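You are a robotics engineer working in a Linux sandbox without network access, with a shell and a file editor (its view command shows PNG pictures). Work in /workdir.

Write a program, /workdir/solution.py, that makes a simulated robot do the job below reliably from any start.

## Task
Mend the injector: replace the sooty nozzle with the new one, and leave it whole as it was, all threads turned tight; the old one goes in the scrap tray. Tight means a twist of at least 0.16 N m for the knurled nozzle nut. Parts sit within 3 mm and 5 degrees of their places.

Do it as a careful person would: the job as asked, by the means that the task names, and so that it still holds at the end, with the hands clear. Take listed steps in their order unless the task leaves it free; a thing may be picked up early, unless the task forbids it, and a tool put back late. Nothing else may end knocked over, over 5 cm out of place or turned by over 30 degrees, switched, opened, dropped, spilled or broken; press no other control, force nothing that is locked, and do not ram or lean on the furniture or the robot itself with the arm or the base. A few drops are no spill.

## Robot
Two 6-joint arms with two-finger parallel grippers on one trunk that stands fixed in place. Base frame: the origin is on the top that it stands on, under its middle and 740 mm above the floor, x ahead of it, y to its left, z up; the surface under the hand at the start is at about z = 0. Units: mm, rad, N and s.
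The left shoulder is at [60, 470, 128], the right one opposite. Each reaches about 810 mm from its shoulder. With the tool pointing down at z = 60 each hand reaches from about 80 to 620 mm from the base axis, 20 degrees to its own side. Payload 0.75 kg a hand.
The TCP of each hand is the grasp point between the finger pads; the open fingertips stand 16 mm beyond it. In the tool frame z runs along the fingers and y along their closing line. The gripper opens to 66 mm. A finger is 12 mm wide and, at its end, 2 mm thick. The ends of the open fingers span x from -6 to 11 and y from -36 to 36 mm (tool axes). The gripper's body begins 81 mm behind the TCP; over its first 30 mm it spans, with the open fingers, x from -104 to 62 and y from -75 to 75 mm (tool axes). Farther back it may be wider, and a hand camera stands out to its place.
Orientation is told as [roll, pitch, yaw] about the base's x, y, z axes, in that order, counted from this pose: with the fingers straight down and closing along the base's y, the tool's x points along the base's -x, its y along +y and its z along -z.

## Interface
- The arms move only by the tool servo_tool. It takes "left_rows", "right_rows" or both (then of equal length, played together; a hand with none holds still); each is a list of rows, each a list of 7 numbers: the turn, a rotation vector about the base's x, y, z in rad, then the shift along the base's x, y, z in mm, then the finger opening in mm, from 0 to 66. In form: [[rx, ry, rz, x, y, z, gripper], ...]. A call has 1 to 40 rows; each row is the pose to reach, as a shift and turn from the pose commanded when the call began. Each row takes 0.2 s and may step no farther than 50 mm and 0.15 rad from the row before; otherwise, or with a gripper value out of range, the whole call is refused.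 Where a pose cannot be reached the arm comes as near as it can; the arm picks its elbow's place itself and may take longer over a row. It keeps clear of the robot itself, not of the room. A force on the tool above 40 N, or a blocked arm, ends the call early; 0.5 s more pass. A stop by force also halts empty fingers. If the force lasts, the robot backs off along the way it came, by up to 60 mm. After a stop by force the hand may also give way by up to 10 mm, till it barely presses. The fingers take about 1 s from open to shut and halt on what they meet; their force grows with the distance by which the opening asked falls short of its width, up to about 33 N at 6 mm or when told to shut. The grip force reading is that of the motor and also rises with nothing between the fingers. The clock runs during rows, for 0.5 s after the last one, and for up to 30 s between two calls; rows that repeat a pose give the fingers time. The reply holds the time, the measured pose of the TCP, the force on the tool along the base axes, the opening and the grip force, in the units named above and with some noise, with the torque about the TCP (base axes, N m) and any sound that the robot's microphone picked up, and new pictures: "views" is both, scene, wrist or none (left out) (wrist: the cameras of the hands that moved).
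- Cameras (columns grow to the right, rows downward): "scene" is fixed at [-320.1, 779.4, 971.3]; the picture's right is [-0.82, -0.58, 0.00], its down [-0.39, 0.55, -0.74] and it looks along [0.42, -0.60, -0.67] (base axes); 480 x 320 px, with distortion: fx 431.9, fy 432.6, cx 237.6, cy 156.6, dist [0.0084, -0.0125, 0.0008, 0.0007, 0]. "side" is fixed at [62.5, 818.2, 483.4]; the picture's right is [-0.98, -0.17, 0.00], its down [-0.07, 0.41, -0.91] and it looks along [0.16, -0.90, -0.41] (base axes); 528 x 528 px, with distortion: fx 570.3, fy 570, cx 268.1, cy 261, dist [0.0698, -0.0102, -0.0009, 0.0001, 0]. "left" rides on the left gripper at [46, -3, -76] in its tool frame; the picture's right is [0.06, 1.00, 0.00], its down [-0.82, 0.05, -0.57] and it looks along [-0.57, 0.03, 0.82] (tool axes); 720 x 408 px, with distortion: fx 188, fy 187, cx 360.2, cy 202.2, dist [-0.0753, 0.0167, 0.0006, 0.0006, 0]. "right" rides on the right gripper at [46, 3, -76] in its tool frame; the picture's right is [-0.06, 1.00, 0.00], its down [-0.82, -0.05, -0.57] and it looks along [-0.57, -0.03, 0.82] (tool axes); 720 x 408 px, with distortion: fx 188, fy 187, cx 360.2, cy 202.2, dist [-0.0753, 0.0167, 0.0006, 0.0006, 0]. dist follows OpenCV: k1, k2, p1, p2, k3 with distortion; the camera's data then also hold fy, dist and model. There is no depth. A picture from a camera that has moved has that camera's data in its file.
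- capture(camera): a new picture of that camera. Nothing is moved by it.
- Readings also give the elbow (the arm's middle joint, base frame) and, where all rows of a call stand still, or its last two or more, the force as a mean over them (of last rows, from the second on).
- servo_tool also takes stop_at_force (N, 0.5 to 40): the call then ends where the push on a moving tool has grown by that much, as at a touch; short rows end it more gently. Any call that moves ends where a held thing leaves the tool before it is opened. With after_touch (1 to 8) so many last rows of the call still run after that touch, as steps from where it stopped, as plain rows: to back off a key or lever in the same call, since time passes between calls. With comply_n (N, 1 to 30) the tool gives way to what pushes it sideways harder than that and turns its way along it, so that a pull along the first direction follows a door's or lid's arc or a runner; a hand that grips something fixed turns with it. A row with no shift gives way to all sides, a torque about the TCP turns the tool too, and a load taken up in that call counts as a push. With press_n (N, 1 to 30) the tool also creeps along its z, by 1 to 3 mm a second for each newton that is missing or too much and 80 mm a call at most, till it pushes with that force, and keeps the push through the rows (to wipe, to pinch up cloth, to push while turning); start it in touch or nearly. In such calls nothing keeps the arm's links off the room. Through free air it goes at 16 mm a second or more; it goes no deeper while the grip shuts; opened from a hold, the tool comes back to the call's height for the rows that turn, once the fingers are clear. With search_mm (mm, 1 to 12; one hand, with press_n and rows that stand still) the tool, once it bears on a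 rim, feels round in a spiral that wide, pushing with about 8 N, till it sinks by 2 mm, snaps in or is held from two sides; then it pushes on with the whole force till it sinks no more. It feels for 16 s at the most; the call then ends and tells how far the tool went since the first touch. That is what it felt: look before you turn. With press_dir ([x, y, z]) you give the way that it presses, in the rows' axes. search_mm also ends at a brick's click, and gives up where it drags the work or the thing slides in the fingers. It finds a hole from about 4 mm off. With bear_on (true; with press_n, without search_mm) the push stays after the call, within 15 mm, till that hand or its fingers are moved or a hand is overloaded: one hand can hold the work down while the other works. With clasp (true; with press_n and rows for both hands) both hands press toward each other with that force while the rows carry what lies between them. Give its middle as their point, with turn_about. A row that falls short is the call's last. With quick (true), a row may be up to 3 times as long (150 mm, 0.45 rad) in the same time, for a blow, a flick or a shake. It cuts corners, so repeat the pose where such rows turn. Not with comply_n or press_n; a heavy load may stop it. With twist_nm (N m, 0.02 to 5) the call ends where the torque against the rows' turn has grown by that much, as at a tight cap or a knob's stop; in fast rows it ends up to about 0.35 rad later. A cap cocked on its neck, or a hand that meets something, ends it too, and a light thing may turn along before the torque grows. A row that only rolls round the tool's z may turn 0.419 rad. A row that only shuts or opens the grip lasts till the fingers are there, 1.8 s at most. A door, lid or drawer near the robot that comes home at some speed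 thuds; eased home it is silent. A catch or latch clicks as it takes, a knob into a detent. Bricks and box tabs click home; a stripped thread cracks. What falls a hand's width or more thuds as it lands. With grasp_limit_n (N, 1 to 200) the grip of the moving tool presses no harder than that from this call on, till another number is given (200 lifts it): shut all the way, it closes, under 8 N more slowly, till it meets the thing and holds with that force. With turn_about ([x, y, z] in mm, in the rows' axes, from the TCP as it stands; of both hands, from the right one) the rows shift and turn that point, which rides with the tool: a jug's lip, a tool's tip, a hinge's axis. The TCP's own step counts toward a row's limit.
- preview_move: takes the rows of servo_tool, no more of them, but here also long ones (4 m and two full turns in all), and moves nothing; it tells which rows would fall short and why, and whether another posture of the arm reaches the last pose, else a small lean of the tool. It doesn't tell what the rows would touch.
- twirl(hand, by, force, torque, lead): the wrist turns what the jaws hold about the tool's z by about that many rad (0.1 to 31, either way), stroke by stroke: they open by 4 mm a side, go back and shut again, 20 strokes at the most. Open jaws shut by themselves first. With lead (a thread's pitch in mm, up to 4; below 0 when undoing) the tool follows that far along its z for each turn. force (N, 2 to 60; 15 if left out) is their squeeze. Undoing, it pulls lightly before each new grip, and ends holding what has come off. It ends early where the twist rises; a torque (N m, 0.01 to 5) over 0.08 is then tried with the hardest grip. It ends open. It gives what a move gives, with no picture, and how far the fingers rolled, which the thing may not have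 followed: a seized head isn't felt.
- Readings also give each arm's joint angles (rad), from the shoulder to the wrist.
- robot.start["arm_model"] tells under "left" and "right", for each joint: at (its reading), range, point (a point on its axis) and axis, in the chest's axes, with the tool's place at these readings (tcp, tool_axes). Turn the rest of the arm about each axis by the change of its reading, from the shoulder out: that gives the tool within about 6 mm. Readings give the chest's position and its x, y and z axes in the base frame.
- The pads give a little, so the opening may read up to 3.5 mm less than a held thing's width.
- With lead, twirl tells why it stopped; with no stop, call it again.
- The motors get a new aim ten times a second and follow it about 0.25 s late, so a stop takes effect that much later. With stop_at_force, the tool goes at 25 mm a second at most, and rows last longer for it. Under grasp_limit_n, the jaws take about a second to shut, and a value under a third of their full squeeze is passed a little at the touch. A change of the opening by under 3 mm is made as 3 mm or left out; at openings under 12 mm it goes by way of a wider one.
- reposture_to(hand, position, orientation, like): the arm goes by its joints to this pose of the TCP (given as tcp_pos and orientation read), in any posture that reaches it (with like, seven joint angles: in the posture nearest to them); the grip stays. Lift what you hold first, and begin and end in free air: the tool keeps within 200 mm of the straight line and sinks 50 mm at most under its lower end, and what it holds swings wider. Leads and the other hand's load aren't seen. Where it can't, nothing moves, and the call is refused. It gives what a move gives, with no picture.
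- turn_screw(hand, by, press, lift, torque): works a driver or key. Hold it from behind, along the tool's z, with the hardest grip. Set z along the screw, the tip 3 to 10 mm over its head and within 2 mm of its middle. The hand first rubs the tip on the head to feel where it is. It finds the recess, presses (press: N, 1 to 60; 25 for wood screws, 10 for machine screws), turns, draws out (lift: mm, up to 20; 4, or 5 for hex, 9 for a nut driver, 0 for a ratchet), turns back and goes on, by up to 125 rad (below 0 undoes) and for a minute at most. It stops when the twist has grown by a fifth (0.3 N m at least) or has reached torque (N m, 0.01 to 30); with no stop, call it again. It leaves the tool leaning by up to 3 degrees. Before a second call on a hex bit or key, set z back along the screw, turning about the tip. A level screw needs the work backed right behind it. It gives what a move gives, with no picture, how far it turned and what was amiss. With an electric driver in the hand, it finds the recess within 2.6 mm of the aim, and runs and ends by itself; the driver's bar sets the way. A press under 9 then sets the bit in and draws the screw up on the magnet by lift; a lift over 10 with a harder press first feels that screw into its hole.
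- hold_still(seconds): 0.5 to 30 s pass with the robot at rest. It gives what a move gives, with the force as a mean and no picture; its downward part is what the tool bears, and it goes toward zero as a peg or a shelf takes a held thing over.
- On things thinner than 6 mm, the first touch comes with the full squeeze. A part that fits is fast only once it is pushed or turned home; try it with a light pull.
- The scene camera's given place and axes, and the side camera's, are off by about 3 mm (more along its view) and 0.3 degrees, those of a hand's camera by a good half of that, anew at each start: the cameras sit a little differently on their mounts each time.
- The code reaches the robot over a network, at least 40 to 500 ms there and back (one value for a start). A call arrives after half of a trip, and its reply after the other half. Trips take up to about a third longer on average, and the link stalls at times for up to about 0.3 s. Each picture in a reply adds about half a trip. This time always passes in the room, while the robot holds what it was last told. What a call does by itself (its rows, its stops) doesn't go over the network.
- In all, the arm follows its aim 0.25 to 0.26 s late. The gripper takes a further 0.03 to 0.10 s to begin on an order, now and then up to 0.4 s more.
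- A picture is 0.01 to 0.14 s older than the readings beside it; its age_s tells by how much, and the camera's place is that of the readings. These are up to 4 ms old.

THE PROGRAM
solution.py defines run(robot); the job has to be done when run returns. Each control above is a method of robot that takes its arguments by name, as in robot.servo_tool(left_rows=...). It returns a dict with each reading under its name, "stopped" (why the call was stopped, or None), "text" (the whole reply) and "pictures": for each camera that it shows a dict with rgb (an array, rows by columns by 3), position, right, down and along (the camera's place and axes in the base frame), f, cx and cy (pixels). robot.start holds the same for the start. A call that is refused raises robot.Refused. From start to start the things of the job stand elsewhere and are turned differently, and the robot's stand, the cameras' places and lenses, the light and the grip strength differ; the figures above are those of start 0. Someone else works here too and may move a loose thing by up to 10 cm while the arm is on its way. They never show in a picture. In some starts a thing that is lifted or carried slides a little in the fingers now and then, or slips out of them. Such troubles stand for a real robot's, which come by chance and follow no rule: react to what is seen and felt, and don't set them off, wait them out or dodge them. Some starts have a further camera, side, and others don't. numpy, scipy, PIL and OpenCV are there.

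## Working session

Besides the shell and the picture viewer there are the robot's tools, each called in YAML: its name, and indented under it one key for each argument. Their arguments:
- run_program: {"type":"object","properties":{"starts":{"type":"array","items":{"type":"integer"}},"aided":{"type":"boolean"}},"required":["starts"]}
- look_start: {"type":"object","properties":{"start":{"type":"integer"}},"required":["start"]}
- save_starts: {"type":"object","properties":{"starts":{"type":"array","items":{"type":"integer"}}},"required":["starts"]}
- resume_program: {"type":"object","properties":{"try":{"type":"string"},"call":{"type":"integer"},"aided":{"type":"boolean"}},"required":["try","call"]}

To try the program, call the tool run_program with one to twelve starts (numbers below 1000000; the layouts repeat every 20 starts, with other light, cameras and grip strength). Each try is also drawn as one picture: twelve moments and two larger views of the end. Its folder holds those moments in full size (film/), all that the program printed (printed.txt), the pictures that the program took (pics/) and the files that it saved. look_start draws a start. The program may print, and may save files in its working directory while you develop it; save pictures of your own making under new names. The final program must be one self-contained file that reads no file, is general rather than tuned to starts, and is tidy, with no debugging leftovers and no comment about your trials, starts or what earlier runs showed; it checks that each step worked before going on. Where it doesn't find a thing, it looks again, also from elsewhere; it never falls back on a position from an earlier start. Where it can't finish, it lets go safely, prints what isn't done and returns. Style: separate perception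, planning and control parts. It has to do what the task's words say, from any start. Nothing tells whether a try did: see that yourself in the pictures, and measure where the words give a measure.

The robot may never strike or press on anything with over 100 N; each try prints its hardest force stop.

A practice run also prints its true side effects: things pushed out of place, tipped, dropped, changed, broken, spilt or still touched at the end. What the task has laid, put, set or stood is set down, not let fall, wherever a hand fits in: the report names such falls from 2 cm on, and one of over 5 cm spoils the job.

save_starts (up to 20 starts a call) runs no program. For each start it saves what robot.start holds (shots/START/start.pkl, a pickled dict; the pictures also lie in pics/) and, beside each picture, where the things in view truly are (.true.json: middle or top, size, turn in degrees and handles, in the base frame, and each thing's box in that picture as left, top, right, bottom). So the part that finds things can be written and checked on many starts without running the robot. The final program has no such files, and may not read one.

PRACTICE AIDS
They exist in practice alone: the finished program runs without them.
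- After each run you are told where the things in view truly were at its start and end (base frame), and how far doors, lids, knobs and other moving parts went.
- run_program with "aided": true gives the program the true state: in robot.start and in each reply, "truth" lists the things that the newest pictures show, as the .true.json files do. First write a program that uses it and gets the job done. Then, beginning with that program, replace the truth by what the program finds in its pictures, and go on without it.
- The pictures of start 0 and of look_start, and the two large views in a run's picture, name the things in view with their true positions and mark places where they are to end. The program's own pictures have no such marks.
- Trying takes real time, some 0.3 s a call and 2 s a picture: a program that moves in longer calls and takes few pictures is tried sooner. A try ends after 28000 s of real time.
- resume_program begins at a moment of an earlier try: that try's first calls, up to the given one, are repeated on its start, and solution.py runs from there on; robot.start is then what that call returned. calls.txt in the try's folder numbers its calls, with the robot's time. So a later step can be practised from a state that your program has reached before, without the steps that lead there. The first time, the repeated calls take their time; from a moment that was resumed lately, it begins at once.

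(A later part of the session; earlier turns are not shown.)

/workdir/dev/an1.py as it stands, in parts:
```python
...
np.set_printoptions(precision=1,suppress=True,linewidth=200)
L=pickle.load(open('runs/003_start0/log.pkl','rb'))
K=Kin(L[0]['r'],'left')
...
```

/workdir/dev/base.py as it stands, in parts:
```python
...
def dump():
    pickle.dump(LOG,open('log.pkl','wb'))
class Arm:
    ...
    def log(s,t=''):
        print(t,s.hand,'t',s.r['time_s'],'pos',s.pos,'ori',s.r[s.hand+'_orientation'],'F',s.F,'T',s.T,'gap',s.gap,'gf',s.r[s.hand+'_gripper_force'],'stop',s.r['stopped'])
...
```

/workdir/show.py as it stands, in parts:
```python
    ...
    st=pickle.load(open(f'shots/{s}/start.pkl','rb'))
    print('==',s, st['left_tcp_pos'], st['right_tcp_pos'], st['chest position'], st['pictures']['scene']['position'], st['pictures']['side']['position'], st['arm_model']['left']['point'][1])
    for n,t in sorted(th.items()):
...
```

View /workdir/v/a.png

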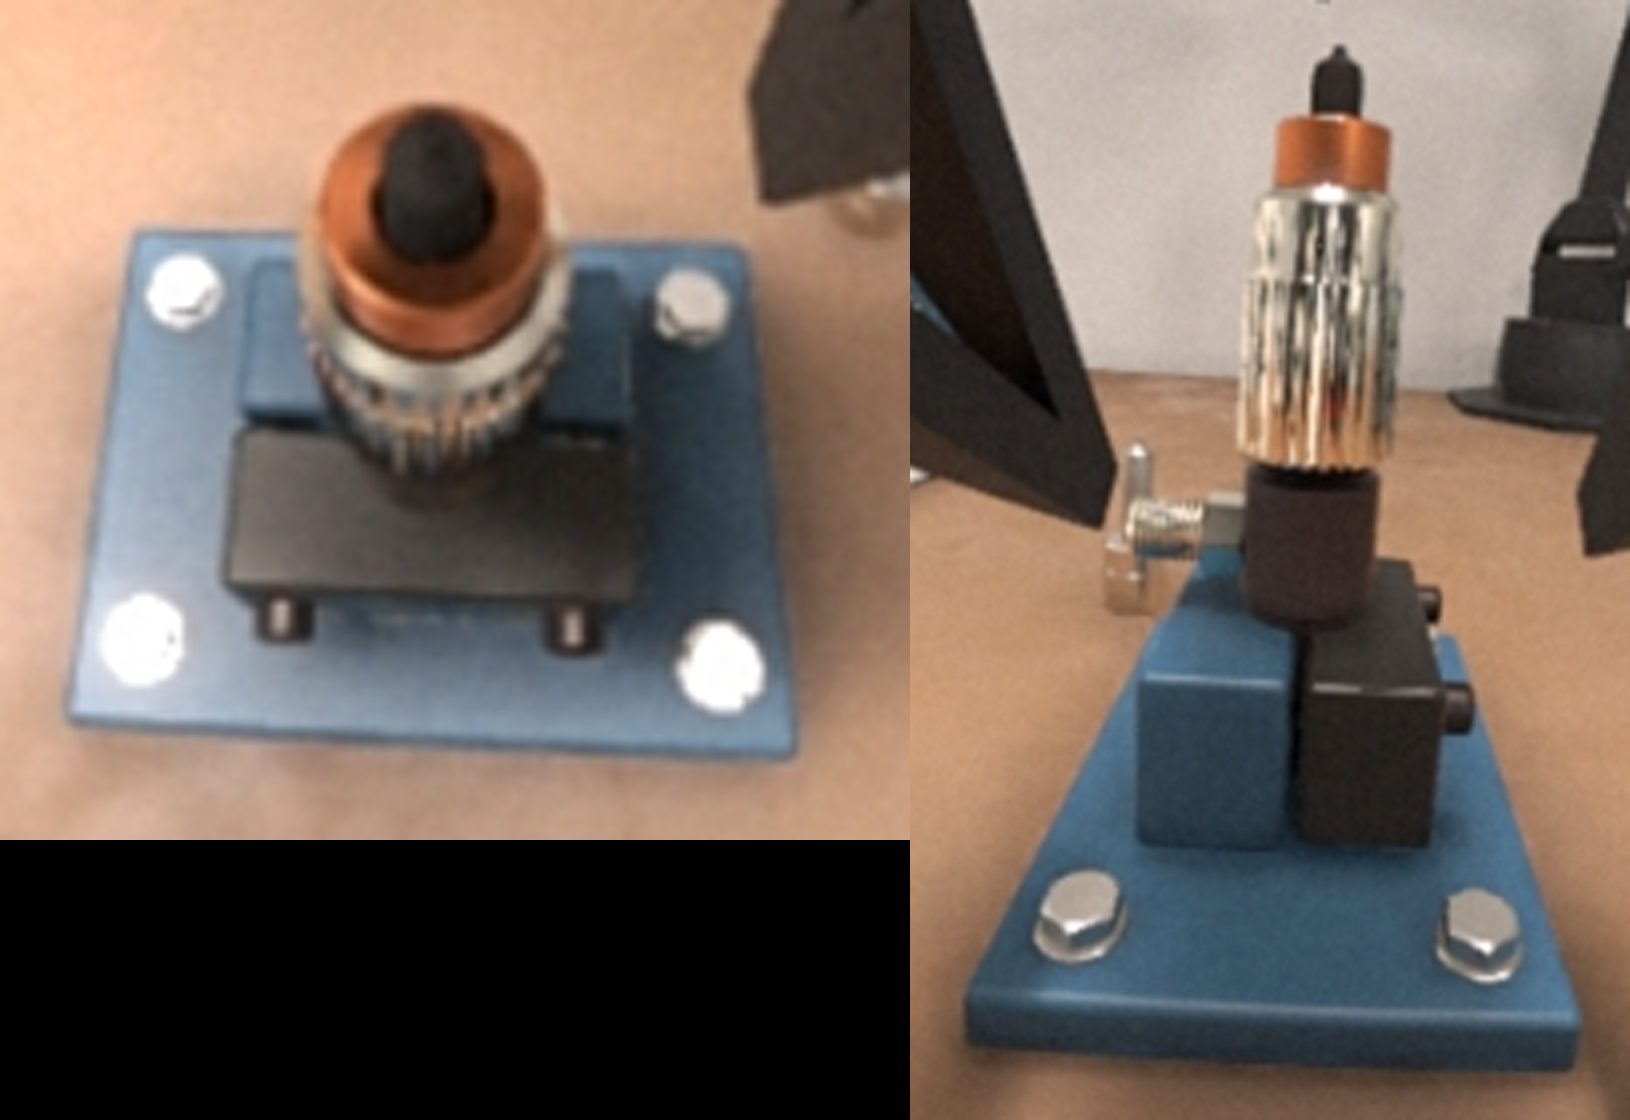

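```bash
cd /workdir; cat > dev/vis0.py <<'E'
import numpy as np, cv2
from scipy.spatial.transform import Rotation as Rot
def unit(v): return v/np.linalg.norm(v,axis=-1,keepdims=True)
class View:
    def __init__(s,pic):
        s.rgb=pic['rgb']; s.img=s.rgb.astype(np.float32)
        s.f=np.array([pic['f'],pic.get('fy',pic['f'])]); s.c=np.array([pic['cx'],pic['cy']])
        s.dist=np.array(pic.get('dist',np.zeros(5)),float)
        s.R0=Rot.from_matrix(np.array([pic['right'],pic['down'],pic['along']]).T).as_matrix(); s.p0=np.array(pic['position'],float)
        s.R=s.R0.copy(); s.p=s.p0.copy()
        r,g,b=cv2.split(s.img)
        s.blue=(b-r)/(b+r+30)
    def pix(s,Q):
        z=np.maximum(Q[...,2],1e-3); x=Q[...,0]/z; y=Q[...,1]/z
        k1,k2,p1,p2,k3=s.dist; r2=x*x+y*y; k=1+r2*(k1+r2*(k2+r2*k3))
        return np.stack([x*k+2*p1*x*y+p2*(r2+2*x*x),y*k+p1*(r2+2*y*y)+2*p2*x*y],-1)*s.f+s.c
    def project(s,P,R=None,p=None):
        R=s.R if R is None else R; p=s.p if p is None else p
        return s.pix((P-p)@R)
def box_contour(lo,hi,C,r,n=14):
    lo=np.array(lo,float)+r; hi=np.array(hi,float)-r
    P=[];T=[];N=[];ok=[]
    for a in range(3):
        b,c=(a+1)%3,(a+2)%3
        m=n if a<2 else max(2,n//4)
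        for sb in (-1,1):
            for sc in (-1,1):
                p=np.zeros((m,3)); p[:,a]=lo[a]+(hi[a]-lo[a])*(0.06+0.88*(np.arange(m)+.5)/m)
                p[:,b]=hi[b] if sb>0 else lo[b]; p[:,c]=hi[c] if sc>0 else lo[c]
                t=np.zeros(3);t[a]=1
                nn=unit(np.cross(t,p-C)); o=np.zeros(3);o[b]=sb;o[c]=sc
                nn*=np.sign(nn@o)[:,None]
                P.append(p+r*nn);T.append(np.tile(t,(m,1)));N.append(nn);ok.append((nn[:,b]*sb>0)&(nn[:,c]*sc>0))
    return [np.concatenate(x) for x in (P,T,N,ok)]
def cyl_sides(z0,z1,r,C,n=6,o=(0,0)):
    c=C[:2]-o; d=np.hypot(*c); a0=np.arctan2(c[1],c[0]); da=np.arccos(min(r/d,1))
    z=z0+(z1-z0)*(np.arange(n)+.5)/n
    a=np.repeat([a0-da,a0+da],n); N=np.c_[np.cos(a),np.sin(a),0*a]
    P=N*r+[o[0],o[1],0]; P[:,2]=np.tile(z,2)
    return P,np.tile([0,0,1.],(2*n,1)),N,np.ones(2*n,bool)
def cyl_rim(z,r,C,side,n=12,o=(0,0),span=0.85):
    c=C[:2]-o; d=np.hypot(*c); a0=np.arctan2(c[1],c[0]); da=np.arccos(min(r/d,1))
    s=(np.arange(n)+.5)/n*2-1
    a=a0+s*da*span if side=='near' else a0+np.pi+s*(np.pi-da)*span
    N=np.c_[np.cos(a),np.sin(a),0*a]; P=N*r+[o[0],o[1],z]
    return P,np.c_[-np.sin(a),np.cos(a),0*a],N,np.ones(n,bool)
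def hit_box(C,P,lo,hi):
    D=P-C; D=np.where(np.abs(D)<1e-9,1e-9,D)
    a=(np.array(lo)-C)/D; b=(np.array(hi)-C)/D
    t0=np.minimum(a,b).max(1); t1=np.maximum(a,b).min(1)
    return (t0<t1)&(t0<1)&(t1>0),t0
def hit_cyl(C,P,z0,z1,r,o=(0,0)):
    D=P-C; c=C[:2]-o
    A=(D[:,:2]**2).sum(1)+1e-12; B=D[:,:2]@c; q=B*B-A*(c@c-r*r); sq=np.sqrt(np.maximum(q,0))
    dz=np.where(np.abs(D[:,2])<1e-9,1e-9,D[:,2]); a=(z0-C[2])/dz; b=(z1-C[2])/dz
    t0=np.maximum((-B-sq)/A,np.minimum(a,b)); t1=np.minimum((-B+sq)/A,np.maximum(a,b))
    return (q>0)&(t0<t1)&(t0<1)&(t1>0),t0
def sample(img,uv):
    return cv2.remap(img,uv[...,0].astype(np.float32),uv[...,1].astype(np.float32),cv2.INTER_CUBIC,borderMode=cv2.BORDER_REPLICATE)
def edge_offsets(img,u,n,reach,sign=None):
    s=np.arange(-reach-1,reach+1.01,0.5); t=np.c_[-n[:,1],n[:,0]]
    pr=sum(sample(img,u[:,None]+s[None,:,None]*n[:,None]+k*t[:,None]) for k in (-1,0,1))/3
    g=pr[:,2:]-pr[:,:-2]; s=s[1:-1]
    g=np.linalg.norm(g,axis=2) if g.ndim==3 else (np.abs(g) if sign is None else g*sign)
    peak=(g[:,1:-1]>=g[:,:-2])&(g[:,1:-1]>=g[:,2:])
    sc=np.where(peak,g[:,1:-1],0)*np.exp(-0.5*(s[1:-1]/reach)**2)
    i=sc.argmax(1)+1; k=np.arange(len(u))
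    a,b,c=g[k,i-1],g[k,i],g[k,i+1]
    d=s[i]+0.5*np.clip(0.5*(a-c)/np.minimum(a-2*b+c,-1e-9),-1,1)
    return d,np.where(sc.max(1)>0,b,0)
E
cat > dev/cal1.py <<'E'
import pickle,sys; sys.path.insert(0,'dev')
from vis0 import *
from scipy.optimize import least_squares
np.set_printoptions(precision=2,suppress=True,linewidth=200)
G=dict(px0=-42,px1=42,py=55,pz=8,bx0=1,bx1=24,by=28,bz=38,kx0=-21,kx1=-1,ky=28,kz=38,rb=12,rs=10.5,rt=4.7,rn=14.5)
def model(G,C):
    parts=[]
    solids=[('box',(G['px0'],-G['py'],0),(G['px1'],G['py'],G['pz'])),('box',(G['bx0'],-G['by'],G['pz']),(G['bx1'],G['by'],G['bz'])),('box',(G['kx0'],-G['ky'],G['pz']),(G['kx1'],G['ky'],G['kz'])),
      ('cyl',38,73,G['rb']),('cyl',73,121,G['rn']),('cyl',121,133,G['rs']),('cyl',133,146,G['rt']),('box',(10,-7,48),(36,7,62)),('box',(-28,-26,22),(-21,-14,34)),('box',(-28,14,22),(-21,26,34))]
    parts.append((0,'plate',box_contour(solids[0][1],solids[0][2],C,1.0,16)))
    parts.append((1,'bjaw',box_contour(solids[1][1],solids[1][2],C,1.0,8)))
    parts.append((2,'kjaw',box_contour(solids[2][1],solids[2][2],C,1.0,12)))
    parts.append((3,'body',cyl_sides(41,68,G['rb'],C,6)))
    parts.append((4,'nut',cyl_sides(76,105,G['rn'],C,6)))
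    parts.append((5,'sleeve',cyl_sides(122,132,G['rs'],C,4)))
    parts.append((5,'sleeve',cyl_rim(133,G['rs'],C,'far',12)))
    parts.append((5,'sleeveb',cyl_rim(121,G['rs'],C,'near',10)))
    parts.append((6,'stem',cyl_sides(135,143,G['rt'],C,4)))
    return parts,solids
def contour(G,C,vis=True):
    parts,solids=model(G,C)
    P,T,N,ok=[np.concatenate([p[2][i] for p in parts]) for i in range(4)]
    if not vis: return P
    idx=np.concatenate([[p[0]]*len(p[2][0]) for p in parts]); tag=np.concatenate([[p[1]]*len(p[2][0]) for p in parts])
    behind=np.full(len(P),-1); bt=np.full(len(P),1e9)
    for j,s in enumerate(solids):
        for m,far in ((1.5,False),(0,True)):
            Q=C+(P-C)*(5 if far else 1)
            h,t=hit_box(C,Q,np.array(s[1])-m*np.array([1,1,0]),np.array(s[2])+m*np.array([1,1,0])) if s[0]=='box' else hit_cyl(C,Q,s[1],s[2],s[3]+m)
            h&=idx!=j
            if far:
                k=h&(t<bt); behind[k]=j; bt[k]=t[k]
            else: ok&=~(h&(t<0.995))
    ok&=~((tag=='bjaw')&(behind>=0))
    ok&=~((tag=='kjaw')&(behind>1))
    return P,T,N,ok,tag,behind
def finger_mask(views):
    m=np.max([v.img.max(2) for v in views],0)<105
    return cv2.dilate(cv2.morphologyEx(m.astype(np.uint8),cv2.MORPH_OPEN,np.ones((3,3))),np.ones((9,9)))>0
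def measure(v,G,reach,only=None):
    P,T,N,ok,tag,behind=contour(G,v.p)
    u=v.project(P); t=unit(v.project(P+0.1*T)-u); n=np.c_[t[:,1],-t[:,0]]
    n*=np.sign(((v.project(P+0.1*N)-u)*n).sum(1))[:,None]
    ui=np.round(u).astype(int); ok&=(ui[:,0]>4)&(ui[:,0]<715)&(ui[:,1]>4)&(ui[:,1]<403)
    ok[ok]&=~v.fm[ui[ok,1],ui[ok,0]]
    if only: ok&=np.isin(tag,only)
    d=np.zeros(len(P)); g=np.zeros(len(P))
    k=ok&np.isin(tag,['plate','bjaw'])
    d[k],g[k]=edge_offsets(v.blue,u[k],n[k],reach,-1); g[k]/=0.05
    k=ok&~np.isin(tag,['plate','bjaw'])
    if k.any(): d[k],g[k]=edge_offsets(v.img,u[k],n[k],reach); g[k]/=10
    ok&=g>1
    return dict(ok=ok,n=n[ok],tgt=(u+d[:,None]*n)[ok],P=P[ok],tag=tag[ok],d=d[ok])
def fit_pose(v,G,reaches,only=None):
    for reach in reaches:
        m=measure(v,G,reach,only)
        def f(x):
            R=Rot.from_rotvec(x[:3]).as_matrix()@v.R
            return np.r_[((v.project(m['P'],R,v.p+x[3:])-m['tgt'])*m['n']).sum(1),x[:3]*3,x[3:]*0.03]
        x=least_squares(f,np.zeros(6),loss='cauchy',f_scale=max(0.3,reach/6),x_scale=[.01]*3+[2]*3).x
        v.R=Rot.from_rotvec(x[:3]).as_matrix()@v.R; v.p=v.p+x[3:]
    return m
def coarse(v,G):
    c=np.array([[G['px0'],-G['py'],8],[G['px1'],-G['py'],8],[G['px1'],G['py'],8],[G['px0'],G['py'],8]],float)
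    u=v.project(c); T=np.zeros(v.blue.shape,np.float32); cv2.fillPoly(T,[np.round(u).astype(np.int32)],1)
    x0,y0=np.maximum(u.min(0).astype(int),0); x1,y1=u.max(0).astype(int)
    B=np.pad(np.where(v.blue>0.05,1,np.where(v.blue<-0.1,-1,0)).astype(np.float32),40)
    r=cv2.matchTemplate(B[y0:y1+80,x0:x1+80],T[y0:y1,x0:x1],cv2.TM_CCORR)
    dy,dx=np.array(np.unravel_index(r.argmax(),r.shape))-40
    m=u.mean(0); a=unit(np.r_[(m-v.c)/v.f,1]); b=unit(np.r_[(m+[dx,dy]-v.c)/v.f,1])
    v.R=v.R@Rot.from_rotvec(np.cross(b,a)).as_matrix()
def overlay(v,G,z=4):
    P,T,N,ok,tag,_=contour(G,v.p); u=v.project(P[ok])
    x0,y0=np.maximum(u.min(0).astype(int)-8,0); x1,y1=u.max(0).astype(int)+8
    z=min(z,620/max(x1-x0,y1-y0)); 
    im=cv2.resize(v.rgb[y0:y1,x0:x1,::-1],None,fx=z,fy=z,interpolation=cv2.INTER_CUBIC)
    for q in (u-[x0,y0]+0.5)*z-0.5: cv2.circle(im,(int(round(q[0])),int(round(q[1]))),1,(0,255,0),-1)
    out=np.zeros((624,624,3),np.uint8); out[:im.shape[0],:im.shape[1]]=im[:624,:624]; return out[::-1,::-1]
if __name__=='__main__':
    L=pickle.load(open('runs/003_start0/log.pkl','rb'))
    V=[View(e['r']['pictures'][e['cam']]) for e in L if e['kind']=='snap' and e['tag']!='stair']
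    fm=finger_mask(V)
    for v in V:
        v.fm=fm; v.p=v.p-[275,50,0]; v.p0=v.p.copy(); coarse(v,G); fit_pose(v,G,(10,8,6),['plate']); fit_pose(v,G,(8,6,4,3))
    keys=list(G)
    for it in range(5):
        M=[measure(v,G,4 if it<2 else 2) for v in V]
        def fv(i,x,g):
            v=V[i];m=M[i]; p=v.p+x[3:]
            return ((v.project(contour(g,p,False)[m['ok']],Rot.from_rotvec(x[:3]).as_matrix()@v.R,p)-m['tgt'])*m['n']).sum(1)
        n=len(keys); H=np.zeros((n+6*len(V),)*2); b=np.zeros(len(H)); rs=[]
        for i in range(len(V)):
            r=fv(i,np.zeros(6),G); Jc=np.zeros((len(r),len(H)))
            for j,k in enumerate(keys): Jc[:,j]=(fv(i,np.zeros(6),{**G,k:G[k]+0.01})-r)/0.01
            for j in range(6):
                x=np.zeros(6); x[j]=1e-4; Jc[:,n+6*i+j]=(fv(i,x,G)-r)/1e-4
            w=1/(1+(r/(1 if it<2 else 0.4))**2); H+=Jc.T@(Jc*w[:,None]); b+=Jc.T@(r*w); rs.append(r)
        x=-np.linalg.solve(H+1e-3*np.eye(len(H)),b)
        for j,k in enumerate(keys): G[k]=round(float(G[k]+x[j]),2)
        for i,v in enumerate(V):
            y=x[n+6*i:n+6*i+6]; v.R=Rot.from_rotvec(y[:3]).as_matrix()@v.R; v.p=v.p+y[3:]; fit_pose(v,G,(2,))
        print(G,np.median(np.abs(np.concatenate(rs))))
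    for v,r in zip(V,rs): print(v.p0,v.p-v.p0,np.degrees(Rot.from_matrix(v.R@v.R0.T).as_rotvec()),len(r),np.median(np.abs(r)).round(2))
    ims=[overlay(V[i],G,6) for i in (1,3,5,10,15,22)]
    cv2.imwrite('v/a.png',np.vstack([np.hstack(ims[:3]),np.hstack(ims[3:])]))
E
time python3 dev/cal1.py
```

```text
{'px0': -41.06, 'px1': 41.14, 'py': 54.73, 'pz': 8.76, 'bx0': 1.0, 'bx1': 22.13, 'by': 28.09, 'bz': 39.54, 'kx0': -20.74, 'kx1': -0.9, 'ky': 28.07, 'kz': 38.82, 'rb': 12.12, 'rs': 10.17, 'rt': 4.52, 'rn': 14.16} 0.43797926604747606
{'px0': -40.52, 'px1': 41.1, 'py': 54.71, 'pz': 9.14, 'bx0': 1.0, 'bx1': 21.86, 'by': 28.12, 'bz': 40.0, 'kx0': -20.56, 'kx1': -0.7, 'ky': 28.17, 'kz': 39.18, 'rb': 12.25, 'rs': 9.98, 'rt': 4.41, 'rn': 13.98} 0.3612019196152634
{'px0': -40.46, 'px1': 41.04, 'py': 54.69, 'pz': 9.11, 'bx0': 1.0, 'bx1': 21.87, 'by': 28.09, 'bz': 39.82, 'kx0': -20.53, 'kx1': -0.75, 'ky': 28.13, 'kz': 39.32, 'rb': 12.27, 'rs': 9.89, 'rt': 4.37, 'rn': 13.93} 0.27248455584050013
{'px0': -40.37, 'px1': 41.0, 'py': 54.65, 'pz': 9.1, 'bx0': 1.0, 'bx1': 21.86, 'by': 28.07, 'bz': 39.81, 'kx0': -20.46, 'kx1': -0.79, 'ky': 28.09, 'kz': 39.44, 'rb': 12.27, 'rs': 9.84, 'rt': 4.37, 'rn': 13.89} 0.2724000066518822
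{'px0': -40.31, 'px1': 40.97, 'py': 54.62, 'pz': 9.1, 'bx0': 1.0, 'bx1': 21.8, 'by': 28.07, 'bz': 39.87, 'kx0': -20.43, 'kx1': -0.86, 'ky': 28.06, 'kz': 39.54, 'rb': 12.27, 'rs': 9.81, 'rt': 4.36, 'rn': 13.86} 0.2669039070606397
[-47.9  -1.1 304. ] [-44.88   2.15 -18.88] [ 2.33 -9.33 -0.29] 109 0.29
[-47.9  -4.2 240.1] [-5.05  0.56 -6.91] [ 2.72 -1.82 -0.65] 115 0.2
[ -3.6  46.1 259.3] [-19.03 -48.59   1.49] [13.29 -4.7  -1.18] 105 0.36
[ -3.9 100.7 220.1] [ 27.73 -17.77   8.27] [ 6.91  6.28 -1.53] 97 0.37
[ -4.  127.7 154.4] [ 3.19 -1.83  6.36] [ 2.69  1.06 -1.41] 114 0.31
[ -4.5 138.2 102.3] [ 2.88 -2.77  1.21] [-0.79  0.82 -2.67] 122 0.23
[ -3.8  99.8 266.3] [ 39.74 -20.16   3.52] [ 6.49  7.9  -1.69] 98 0.35
[-34.7  34.1 264.6] [ -2.59 -45.46  -1.64] [12.46 -1.05 -0.61] 94 0.18
[-74.   70.4 220.4] [-17.82  -4.38  -9.55] [ 3.5  -6.09 -0.22] 107 0.21
[-91.   90.3 155.6] [-1.84  2.49 -6.42] [ 1.86 -3.26 -0.01] 126 0.25
[-97.3  98.1 102.6] [13.56 -2.06  1.73] [ 1.03 -0.65  0.79] 121 0.35
[-70.7  69.5 265.3] [-35.54   1.41 -18.23] [ 1.84 -8.94  0.19] 104 0.22
[-50.4  -1.1 265.6] [-37.8    1.45 -17.51] [ 2.53 -9.26 -0.35] 109 0.33
[-101.6   -4.3  217.8] [ -8.78   1.71 -11.49] [ 2.49 -4.26 -0.02] 128 0.31
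[-128.    -1.9  153.3] [ 6.02  3.21 -3.6 ] [ 1.77 -1.4   0.5 ] 146 0.15
[-138.4   -1.   101.9] [-10.32 -11.4   -2.73] [ 6.31 -8.29  5.05] 111 0.53
[-98.6  -0.2 264.6] [ -6.98   4.61 -12.17] [ 1.91 -2.96 -0.48] 123 0.3
[-40.  -28.4 265. ] [-19.75  42.73 -10.3 ] [-6.41 -4.94 -0.84] 95 0.32
[-87.1 -58.2 233.1] [-17.64  15.68 -11.51] [-0.39 -5.92 -0.55] 113 0.44
[-105.4  -73.5  164.4] [-4.1   4.71 -7.36] [ 2.07 -3.83  0.37] 123 0.22
[-80.1 -62.4 244.2] [-13.14  24.11  -5.88] [-2.08 -4.17 -1.07] 98 0.26
[ 38.5  24.  264.9] [  -5.97 -100.53  -24.37] [25.14 -2.08  0.21] 73 0.16
[ 53.3  32.5 243.6] [ 15.73 -30.94  -2.72] [ 9.54  3.17 -1.23] 86 0.15
[ 80.6   2.5 247.8] [ 16.75   2.09 -11.44] [ 2.01  3.94 -0.88] 112 0.19
real	0m10.704s
user	0m15.869s
sys	0m0.390s
```

View /workdir/v/a.png

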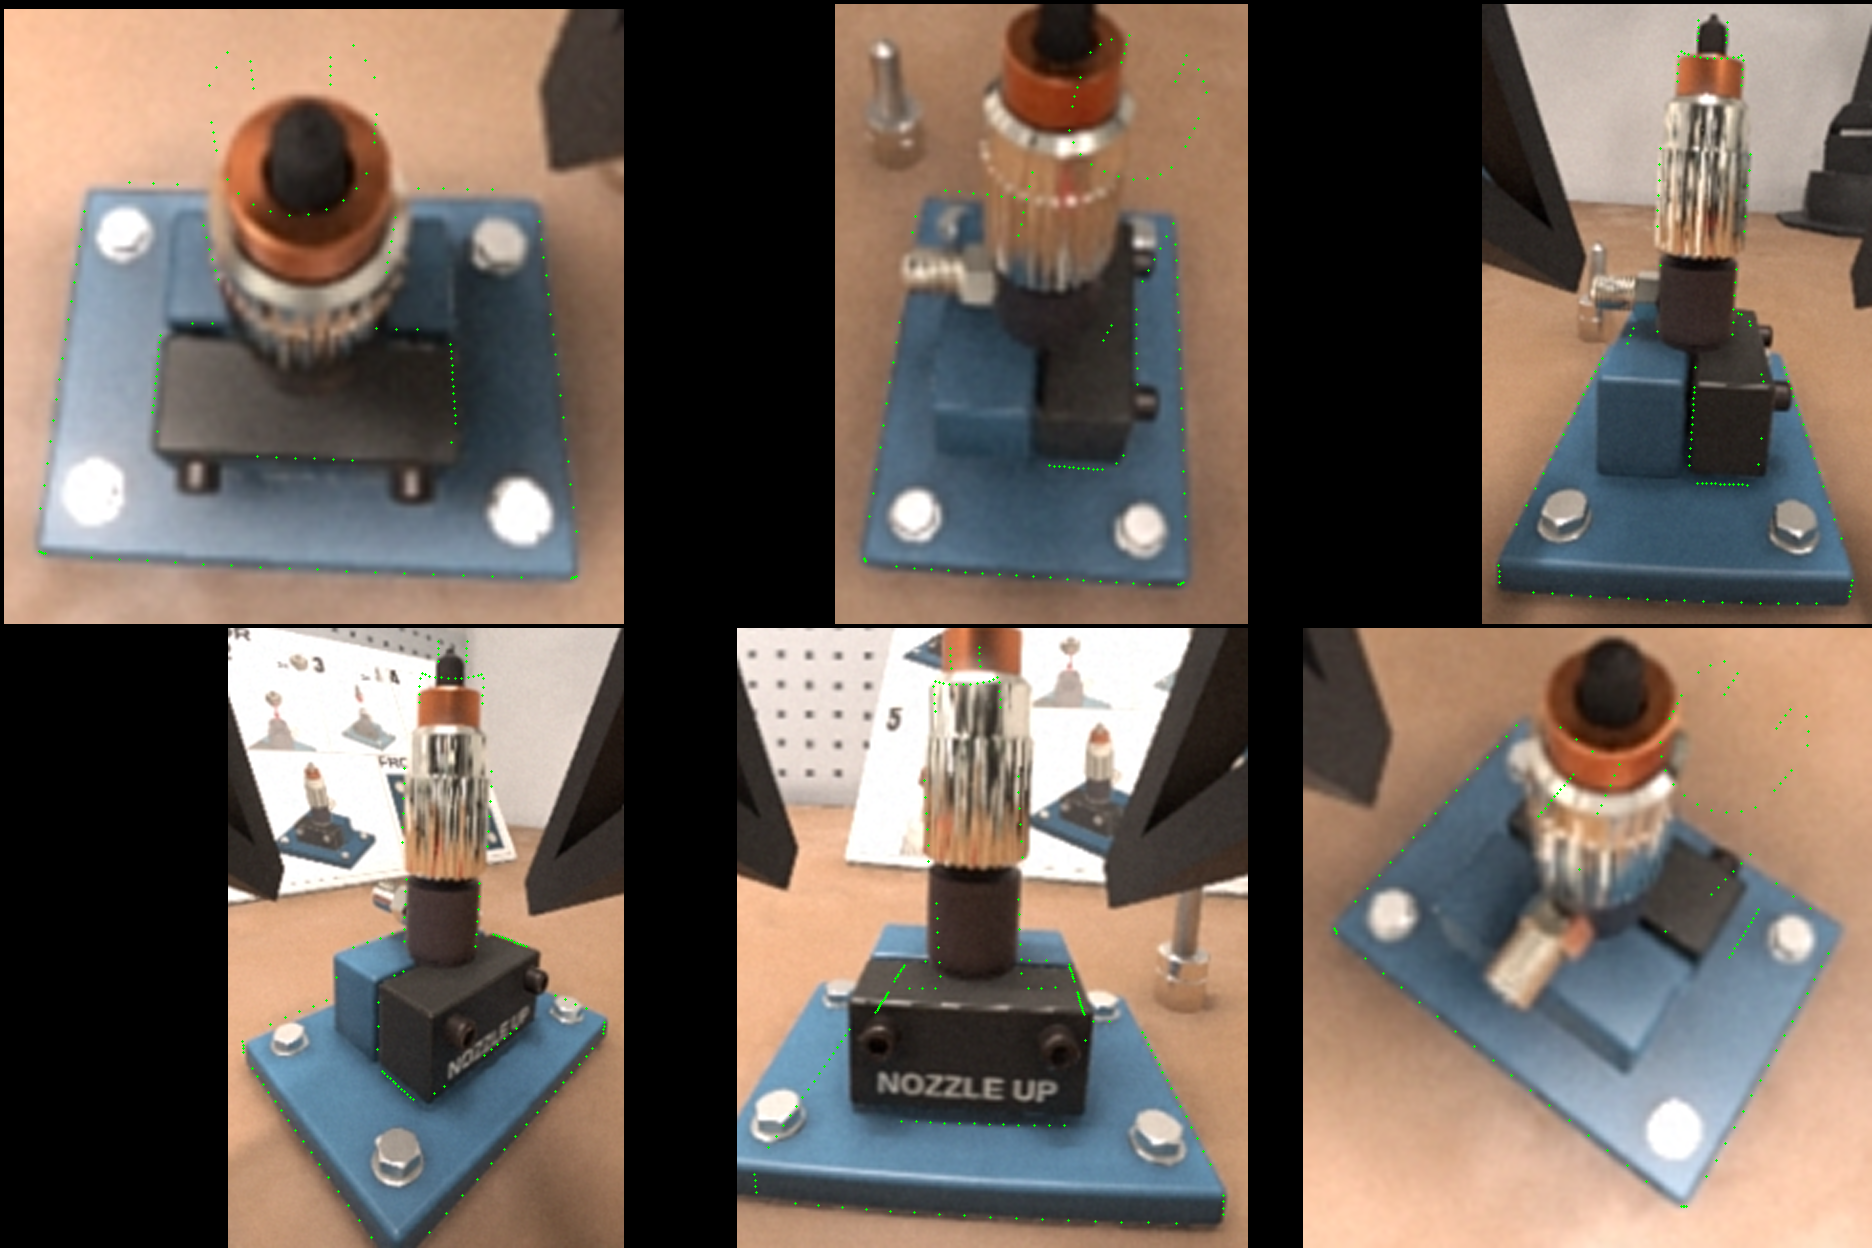

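```bash
cd /workdir; python3 - <<'E'
s=open('dev/cal1.py').read()
s=s.replace("G=dict(px0=-42,px1=42,py=55,pz=8,bx0=1,bx1=24,by=28,bz=38,kx0=-21,kx1=-1,ky=28,kz=38,rb=12,rs=10.5,rt=4.7,rn=14.5)","G=dict(px0=-40,px1=40,py=55,pz=8,bx0=1,bx1=22,by=28,bz=40,kx0=-21,kx1=-1,ky=28,kz=40,kb=10,rb=12,rs=10.5,rt=4.7,rn=14.5)")
s=s.replace("(G['kx0'],-G['ky'],G['pz'])","(G['kx0'],-G['ky'],G['kb'])")
s=s.replace("def fit_pose(v,G,reaches,only=None):","def fit_pose(v,G,reaches,only=None,wp=0.03):")
s=s.replace("x[:3]*3,x[3:]*0.03]","x[:3]*3,np.repeat((v.p+x[3:]-v.p0)*wp,10)]")
s=s.replace("fit_pose(v,G,(10,8,6),['plate']); fit_pose(v,G,(8,6,4,3))","fit_pose(v,G,(10,8,6),['plate'],0.15); fit_pose(v,G,(8,6,4,3),None,0.05)")
s=s.replace("fit_pose(v,G,(2,))","fit_pose(v,G,(3,2,),None,0.003)")
s=s.replace("    ims=[overlay","    pickle.dump((G,V),open('dev/cal1.pkl','wb'))\n    ims=[overlay")
open('dev/cal1.py','w').write(s)
E
python3 dev/cal1.py
```

```text
{'px0': -39.8, 'px1': 39.94, 'py': 55.19, 'pz': 8.37, 'bx0': 1.0, 'bx1': 23.34, 'by': 28.1, 'bz': 39.17, 'kx0': -21.61, 'kx1': 0.06, 'ky': 28.46, 'kz': 39.65, 'kb': 10.83, 'rb': 12.06, 'rs': 10.0, 'rt': 4.48, 'rn': 14.0} 0.29712949693205104
{'px0': -39.8, 'px1': 40.26, 'py': 55.44, 'pz': 8.45, 'bx0': 1.0, 'bx1': 23.89, 'by': 28.23, 'bz': 39.23, 'kx0': -22.1, 'kx1': 0.49, 'ky': 28.67, 'kz': 39.8, 'kb': 11.35, 'rb': 12.18, 'rs': 9.83, 'rt': 4.44, 'rn': 13.79} 0.24768209457398438
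{'px0': -39.84, 'px1': 40.38, 'py': 55.54, 'pz': 8.62, 'bx0': 1.0, 'bx1': 23.98, 'by': 28.3, 'bz': 39.5, 'kx0': -22.3, 'kx1': 0.36, 'ky': 28.7, 'kz': 40.11, 'kb': 11.48, 'rb': 12.25, 'rs': 9.84, 'rt': 4.44, 'rn': 13.81} 0.2119670063257334
{'px0': -39.9, 'px1': 40.43, 'py': 55.62, 'pz': 8.72, 'bx0': 1.0, 'bx1': 24.06, 'by': 28.38, 'bz': 39.64, 'kx0': -22.44, 'kx1': 0.24, 'ky': 28.73, 'kz': 40.34, 'kb': 11.54, 'rb': 12.29, 'rs': 9.85, 'rt': 4.44, 'rn': 13.83} 0.20409899950028726
{'px0': -39.96, 'px1': 40.5, 'py': 55.73, 'pz': 8.69, 'bx0': 1.0, 'bx1': 24.13, 'by': 28.45, 'bz': 39.68, 'kx0': -22.54, 'kx1': 0.31, 'ky': 28.78, 'kz': 40.43, 'kb': 11.54, 'rb': 12.3, 'rs': 9.86, 'rt': 4.44, 'rn': 13.84} 0.203380659222612
[-47.9  -1.1 304. ] [-11.24   4.06  -5.86] [ 1.93 -2.55 -0.41] 129 0.25
[-47.9  -4.2 240.1] [-0.62  3.6  -2.12] [ 1.94 -0.79 -0.55] 126 0.13
[ -3.6  46.1 259.3] [ 3.62 -0.15  0.41] [ 2.77  0.19 -0.65] 114 0.21
[ -3.9 100.7 220.1] [ 4.65 -3.35  5.43] [ 3.52  0.63 -0.61] 119 0.19
[ -4.  127.7 154.4] [3.91 1.64 0.03] [ 1.12  1.03 -1.71] 106 0.16
[ -4.5 138.2 102.3] [ 2.69 -2.52 -0.14] [-0.88  0.82 -2.57] 117 0.16
[ -3.8  99.8 266.3] [ 4.56 -4.29  3.91] [ 3.42  0.58 -0.5 ] 121 0.17
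[-34.7  34.1 264.6] [ 8.48  1.01 -0.24] [ 2.58  1.29 -0.7 ] 135 0.16
[-74.   70.4 220.4] [10.93 -0.99  4.53] [ 3.03  1.73 -0.76] 134 0.2
[-91.   90.3 155.6] [10.96 -3.36  8.86] [4.6  2.31 0.29] 135 0.23
[-97.3  98.1 102.6] [ 4.81 15.56 -0.66] [-2.07 -6.16 -2.31] 103 0.6
[-70.7  69.5 265.3] [10.12 -1.51  2.93] [ 3.    1.38 -0.67] 145 0.18
[-50.4  -1.1 265.6] [-9.69  2.7  -4.85] [ 2.21 -2.7  -0.44] 118 0.21
[-101.6   -4.3  217.8] [-4.07  2.14 -5.31] [ 2.44 -2.64 -0.2 ] 133 0.25
[-128.    -1.9  153.3] [6.92 3.16 0.92] [ 1.8  -0.51  0.49] 150 0.16
[-138.4   -1.   101.9] [-9.24 -4.1   3.17] [ 4.45 -6.37  3.5 ] 119 0.69
[-98.6  -0.2 264.6] [-12.52   4.58  -9.91] [ 1.91 -4.06 -0.4 ] 129 0.26
[-40.  -28.4 265. ] [ 8.78  5.99 -2.5 ] [ 1.45  1.43 -0.44] 139 0.16
[-87.1 -58.2 233.1] [ 6.07  3.92 -1.49] [ 2.26  0.31 -0.33] 137 0.2
[-105.4  -73.5  164.4] [8.09 4.82 4.14] [1.57 1.04 0.36] 143 0.21
[-80.1 -62.4 244.2] [ 0.41 -0.26 -5.41] [ 3.36 -1.   -0.5 ] 130 0.31
[ 38.5  24.  264.9] [ 1.33  1.81 -0.2 ] [ 2.24 -0.28 -0.57] 121 0.13
[ 53.3  32.5 243.6] [0.43 1.13 1.91] [ 2.35 -0.44 -0.71] 121 0.21
[ 80.6   2.5 247.8] [-3.04  3.29  1.07] [ 1.85 -1.   -0.69] 134 0.2
```

View /workdir/v/a.png

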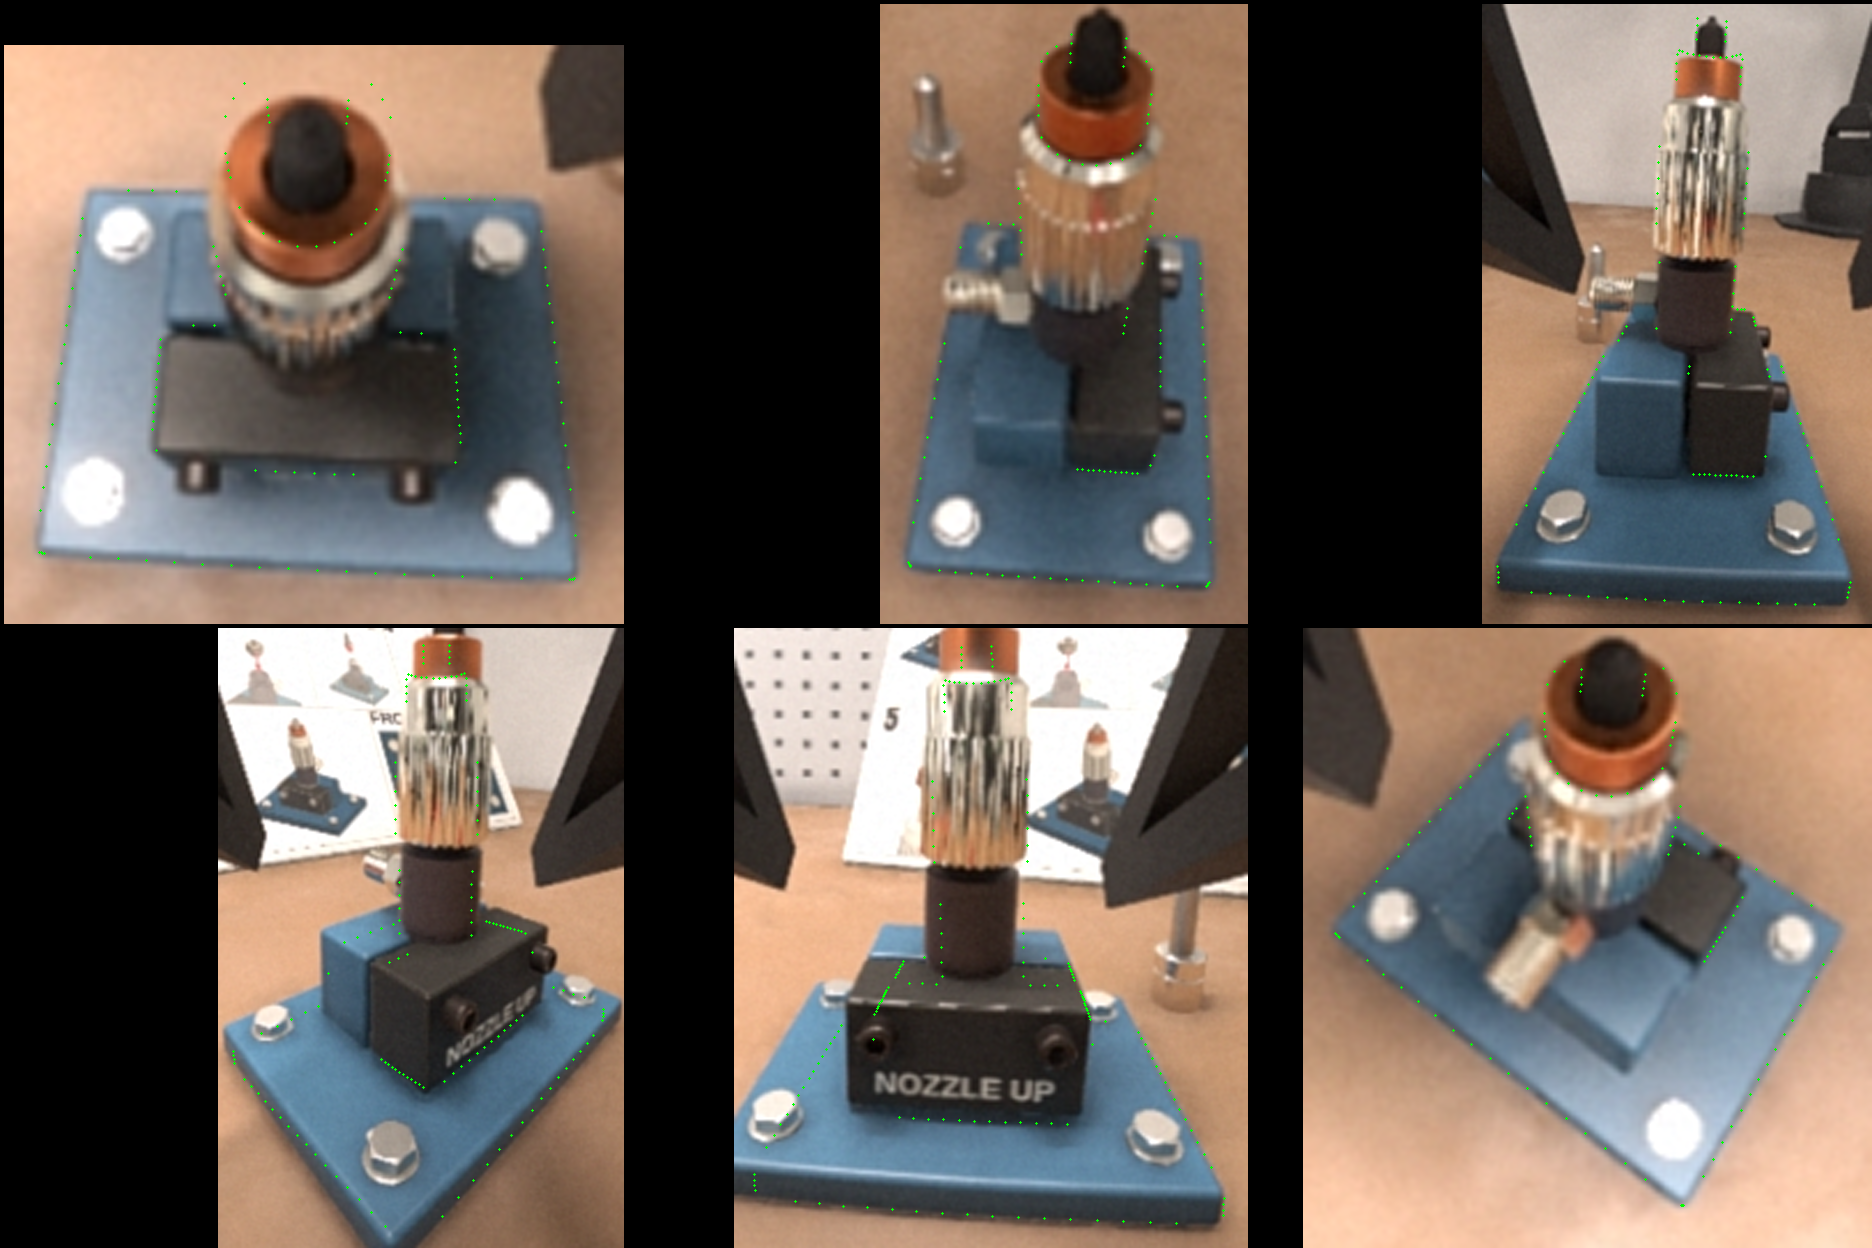

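```bash
cd /workdir; python3 - <<'E'
s=open('dev/cal1.py').read()
a=s.index('def fit_pose'); b=s.index('def coarse')
s=s[:a]+'''def fit_pose(v,G,reaches,only=None,wp=0.03):
    for reach in reaches:
        m=measure(v,G,reach,only)
        for it in range(4):
            Q=(m['P']-v.p)@v.R; u=v.pix(Q); r=((u-m['tgt'])*m['n']).sum(1)
            g=np.stack([((v.pix(Q+e*0.01)-u)*m['n']).sum(1)/0.01 for e in np.eye(3)],1)@v.R.T
            Jc=np.c_[np.cross(g,m['P']-v.p),-g]
            w=1/(1+(r/max(0.3,reach/5))**2)
            W=np.diag([1.]*3+[wp*wp*10]*3)
            x=-np.linalg.solve(Jc.T@(Jc*w[:,None])+W,Jc.T@(r*w)+W@np.r_[0,0,0,v.p-v.p0])
            v.R=Rot.from_rotvec(x[:3]).as_matrix()@v.R; v.p=v.p+x[3:]
    m['score']=np.exp(-0.5*(r/0.5)**2).sum()
    return m
def multi(v,G):
    best=None; p0=v.p0.copy()
    for dx in (-8,0,8):
      for dy in (-8,0,8):
       for dz in (-4,4):
        v.R=v.R0.copy(); v.p=v.p0=p0+[dx,dy,dz]; coarse(v,G); fit_pose(v,G,(6,4),['plate'],1); m=fit_pose(v,G,(6,4,3,2,2),None,0.02)
        if best is None or m['score']>best[0]: best=(m['score'],v.R,v.p)
    v.p0=p0; v.R,v.p=best[1:]
'''+s[b:]
s=s.replace("coarse(v,G); fit_pose(v,G,(10,8,6),['plate'],0.15); fit_pose(v,G,(8,6,4,3),None,0.05)","multi(v,G)")
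s=s.replace("px0=-40,px1=40,py=55,pz=8,bx0=1,bx1=22,by=28,bz=40,kx0=-21,kx1=-1,ky=28,kz=40,kb=10,rb=12,rs=10.5,rt=4.7,rn=14.5","px0=-40,px1=40,py=55,pz=8,bx0=1,bx1=24,by=28,bz=40,kx0=-22,kx1=-1,ky=28,kz=40,kb=10,rb=12,rs=10,rt=4.5,rn=14,zs=121")
s=s.replace("cyl_rim(121,","cyl_rim(G['zs'],")
s=s.replace("4 if it<2 else 2","2").replace("(1 if it<2 else 0.4)","0.4").replace("range(5)","range(10)").replace("        print(G,np","        if it%3==0: print(G,np")
open('dev/cal1.py','w').write(s)
E
time python3 dev/cal1.py
```

```text
{'px0': -39.89, 'px1': 39.96, 'py': 55.16, 'pz': 8.44, 'bx0': 1.0, 'bx1': 24.02, 'by': 28.08, 'bz': 39.7, 'kx0': -22.23, 'kx1': -0.73, 'ky': 28.29, 'kz': 40.1, 'kb': 10.69, 'rb': 12.09, 'rs': 9.95, 'rt': 4.49, 'rn': 13.89, 'zs': 121.24} 0.23570527881383957
{'px0': -40.02, 'px1': 40.39, 'py': 55.76, 'pz': 8.61, 'bx0': 1.0, 'bx1': 24.09, 'by': 28.4, 'bz': 39.91, 'kx0': -22.53, 'kx1': -0.34, 'ky': 28.8, 'kz': 40.17, 'kb': 11.46, 'rb': 12.25, 'rs': 9.99, 'rt': 4.51, 'rn': 13.79, 'zs': 121.97} 0.20600605756044232
{'px0': -39.99, 'px1': 40.56, 'py': 55.89, 'pz': 8.66, 'bx0': 1.0, 'bx1': 24.21, 'by': 28.5, 'bz': 39.97, 'kx0': -22.55, 'kx1': -0.23, 'ky': 28.9, 'kz': 40.19, 'kb': 11.55, 'rb': 12.26, 'rs': 10.0, 'rt': 4.49, 'rn': 13.74, 'zs': 121.86} 0.20149470120667407
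{'px0': -40.09, 'px1': 40.74, 'py': 56.07, 'pz': 8.89, 'bx0': 1.0, 'bx1': 24.4, 'by': 28.61, 'bz': 40.17, 'kx0': -22.61, 'kx1': -0.28, 'ky': 29.0, 'kz': 40.5, 'kb': 11.7, 'rb': 12.32, 'rs': 10.04, 'rt': 4.5, 'rn': 13.8, 'zs': 121.51} 0.20751792937515523
[-47.9  -1.1 304. ] [ 5.21  2.55 -0.74] [ 2.23  0.66 -0.57] 152 0.21
[-47.9  -4.2 240.1] [-1.4   3.57 -0.71] [ 1.95 -0.94 -0.54] 128 0.13
[ -3.6  46.1 259.3] [3.58 0.35 1.74] [ 2.72  0.16 -0.66] 115 0.2
[ -3.9 100.7 220.1] [ 4.68 -2.41  6.52] [ 3.42  0.62 -0.61] 120 0.19
[ -4.  127.7 154.4] [3.97 3.54 0.02] [ 0.64  1.05 -1.66] 107 0.21
[ -4.5 138.2 102.3] [ 2.73 -1.46  0.12] [-1.06  0.81 -2.58] 119 0.15
[ -3.8  99.8 266.3] [ 4.55 -3.21  5.17] [ 3.3   0.56 -0.52] 122 0.17
[-34.7  34.1 264.6] [7.9  1.49 1.39] [ 2.53  1.17 -0.68] 135 0.18
[-74.   70.4 220.4] [-7.72  4.33 -2.61] [ 1.53 -3.03 -0.2 ] 122 0.27
[-91.   90.3 155.6] [10.04 -2.19  9.27] [4.37 2.1  0.26] 144 0.36
[-97.3  98.1 102.6] [10.63  0.93  2.13] [ 0.73 -1.91  0.82] 139 0.34
[-70.7  69.5 265.3] [ 9.45 -0.65  4.27] [ 2.9   1.29 -0.68] 145 0.2
[-50.4  -1.1 265.6] [8.81 3.84 0.45] [ 1.95  1.4  -0.6 ] 141 0.17
[-101.6   -4.3  217.8] [-5.4   2.09 -4.39] [ 2.45 -2.86 -0.19] 134 0.21
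[-128.    -1.9  153.3] [6.1  2.95 1.92] [ 1.85 -0.56  0.52] 150 0.15
[-138.4   -1.   101.9] [ 2.66 -8.24 22.89] [1.02 1.69 2.42] 106 0.45
[-98.6  -0.2 264.6] [13.05  3.7   2.45] [ 2.1   1.92 -0.53] 145 0.23
[-40.  -28.4 265. ] [ 8.22  5.61 -1.05] [ 1.51  1.34 -0.47] 139 0.17
[-87.1 -58.2 233.1] [11.63  7.42  3.89] [ 1.2   1.79 -0.18] 148 0.22
[-105.4  -73.5  164.4] [6.84 3.84 4.45] [1.72 0.71 0.43] 145 0.27
[-80.1 -62.4 244.2] [-0.76 -1.17 -4.28] [ 3.52 -1.16 -0.58] 128 0.32
[ 38.5  24.  264.9] [1.79 2.36 1.35] [ 2.15 -0.23 -0.57] 121 0.14
[ 53.3  32.5 243.6] [1.04 1.66 3.22] [ 2.28 -0.37 -0.7 ] 121 0.22
[ 80.6   2.5 247.8] [-1.97  3.34  2.42] [ 1.84 -0.86 -0.69] 134 0.16
real	0m31.807s
user	0m42.647s
sys	0m0.255s
```

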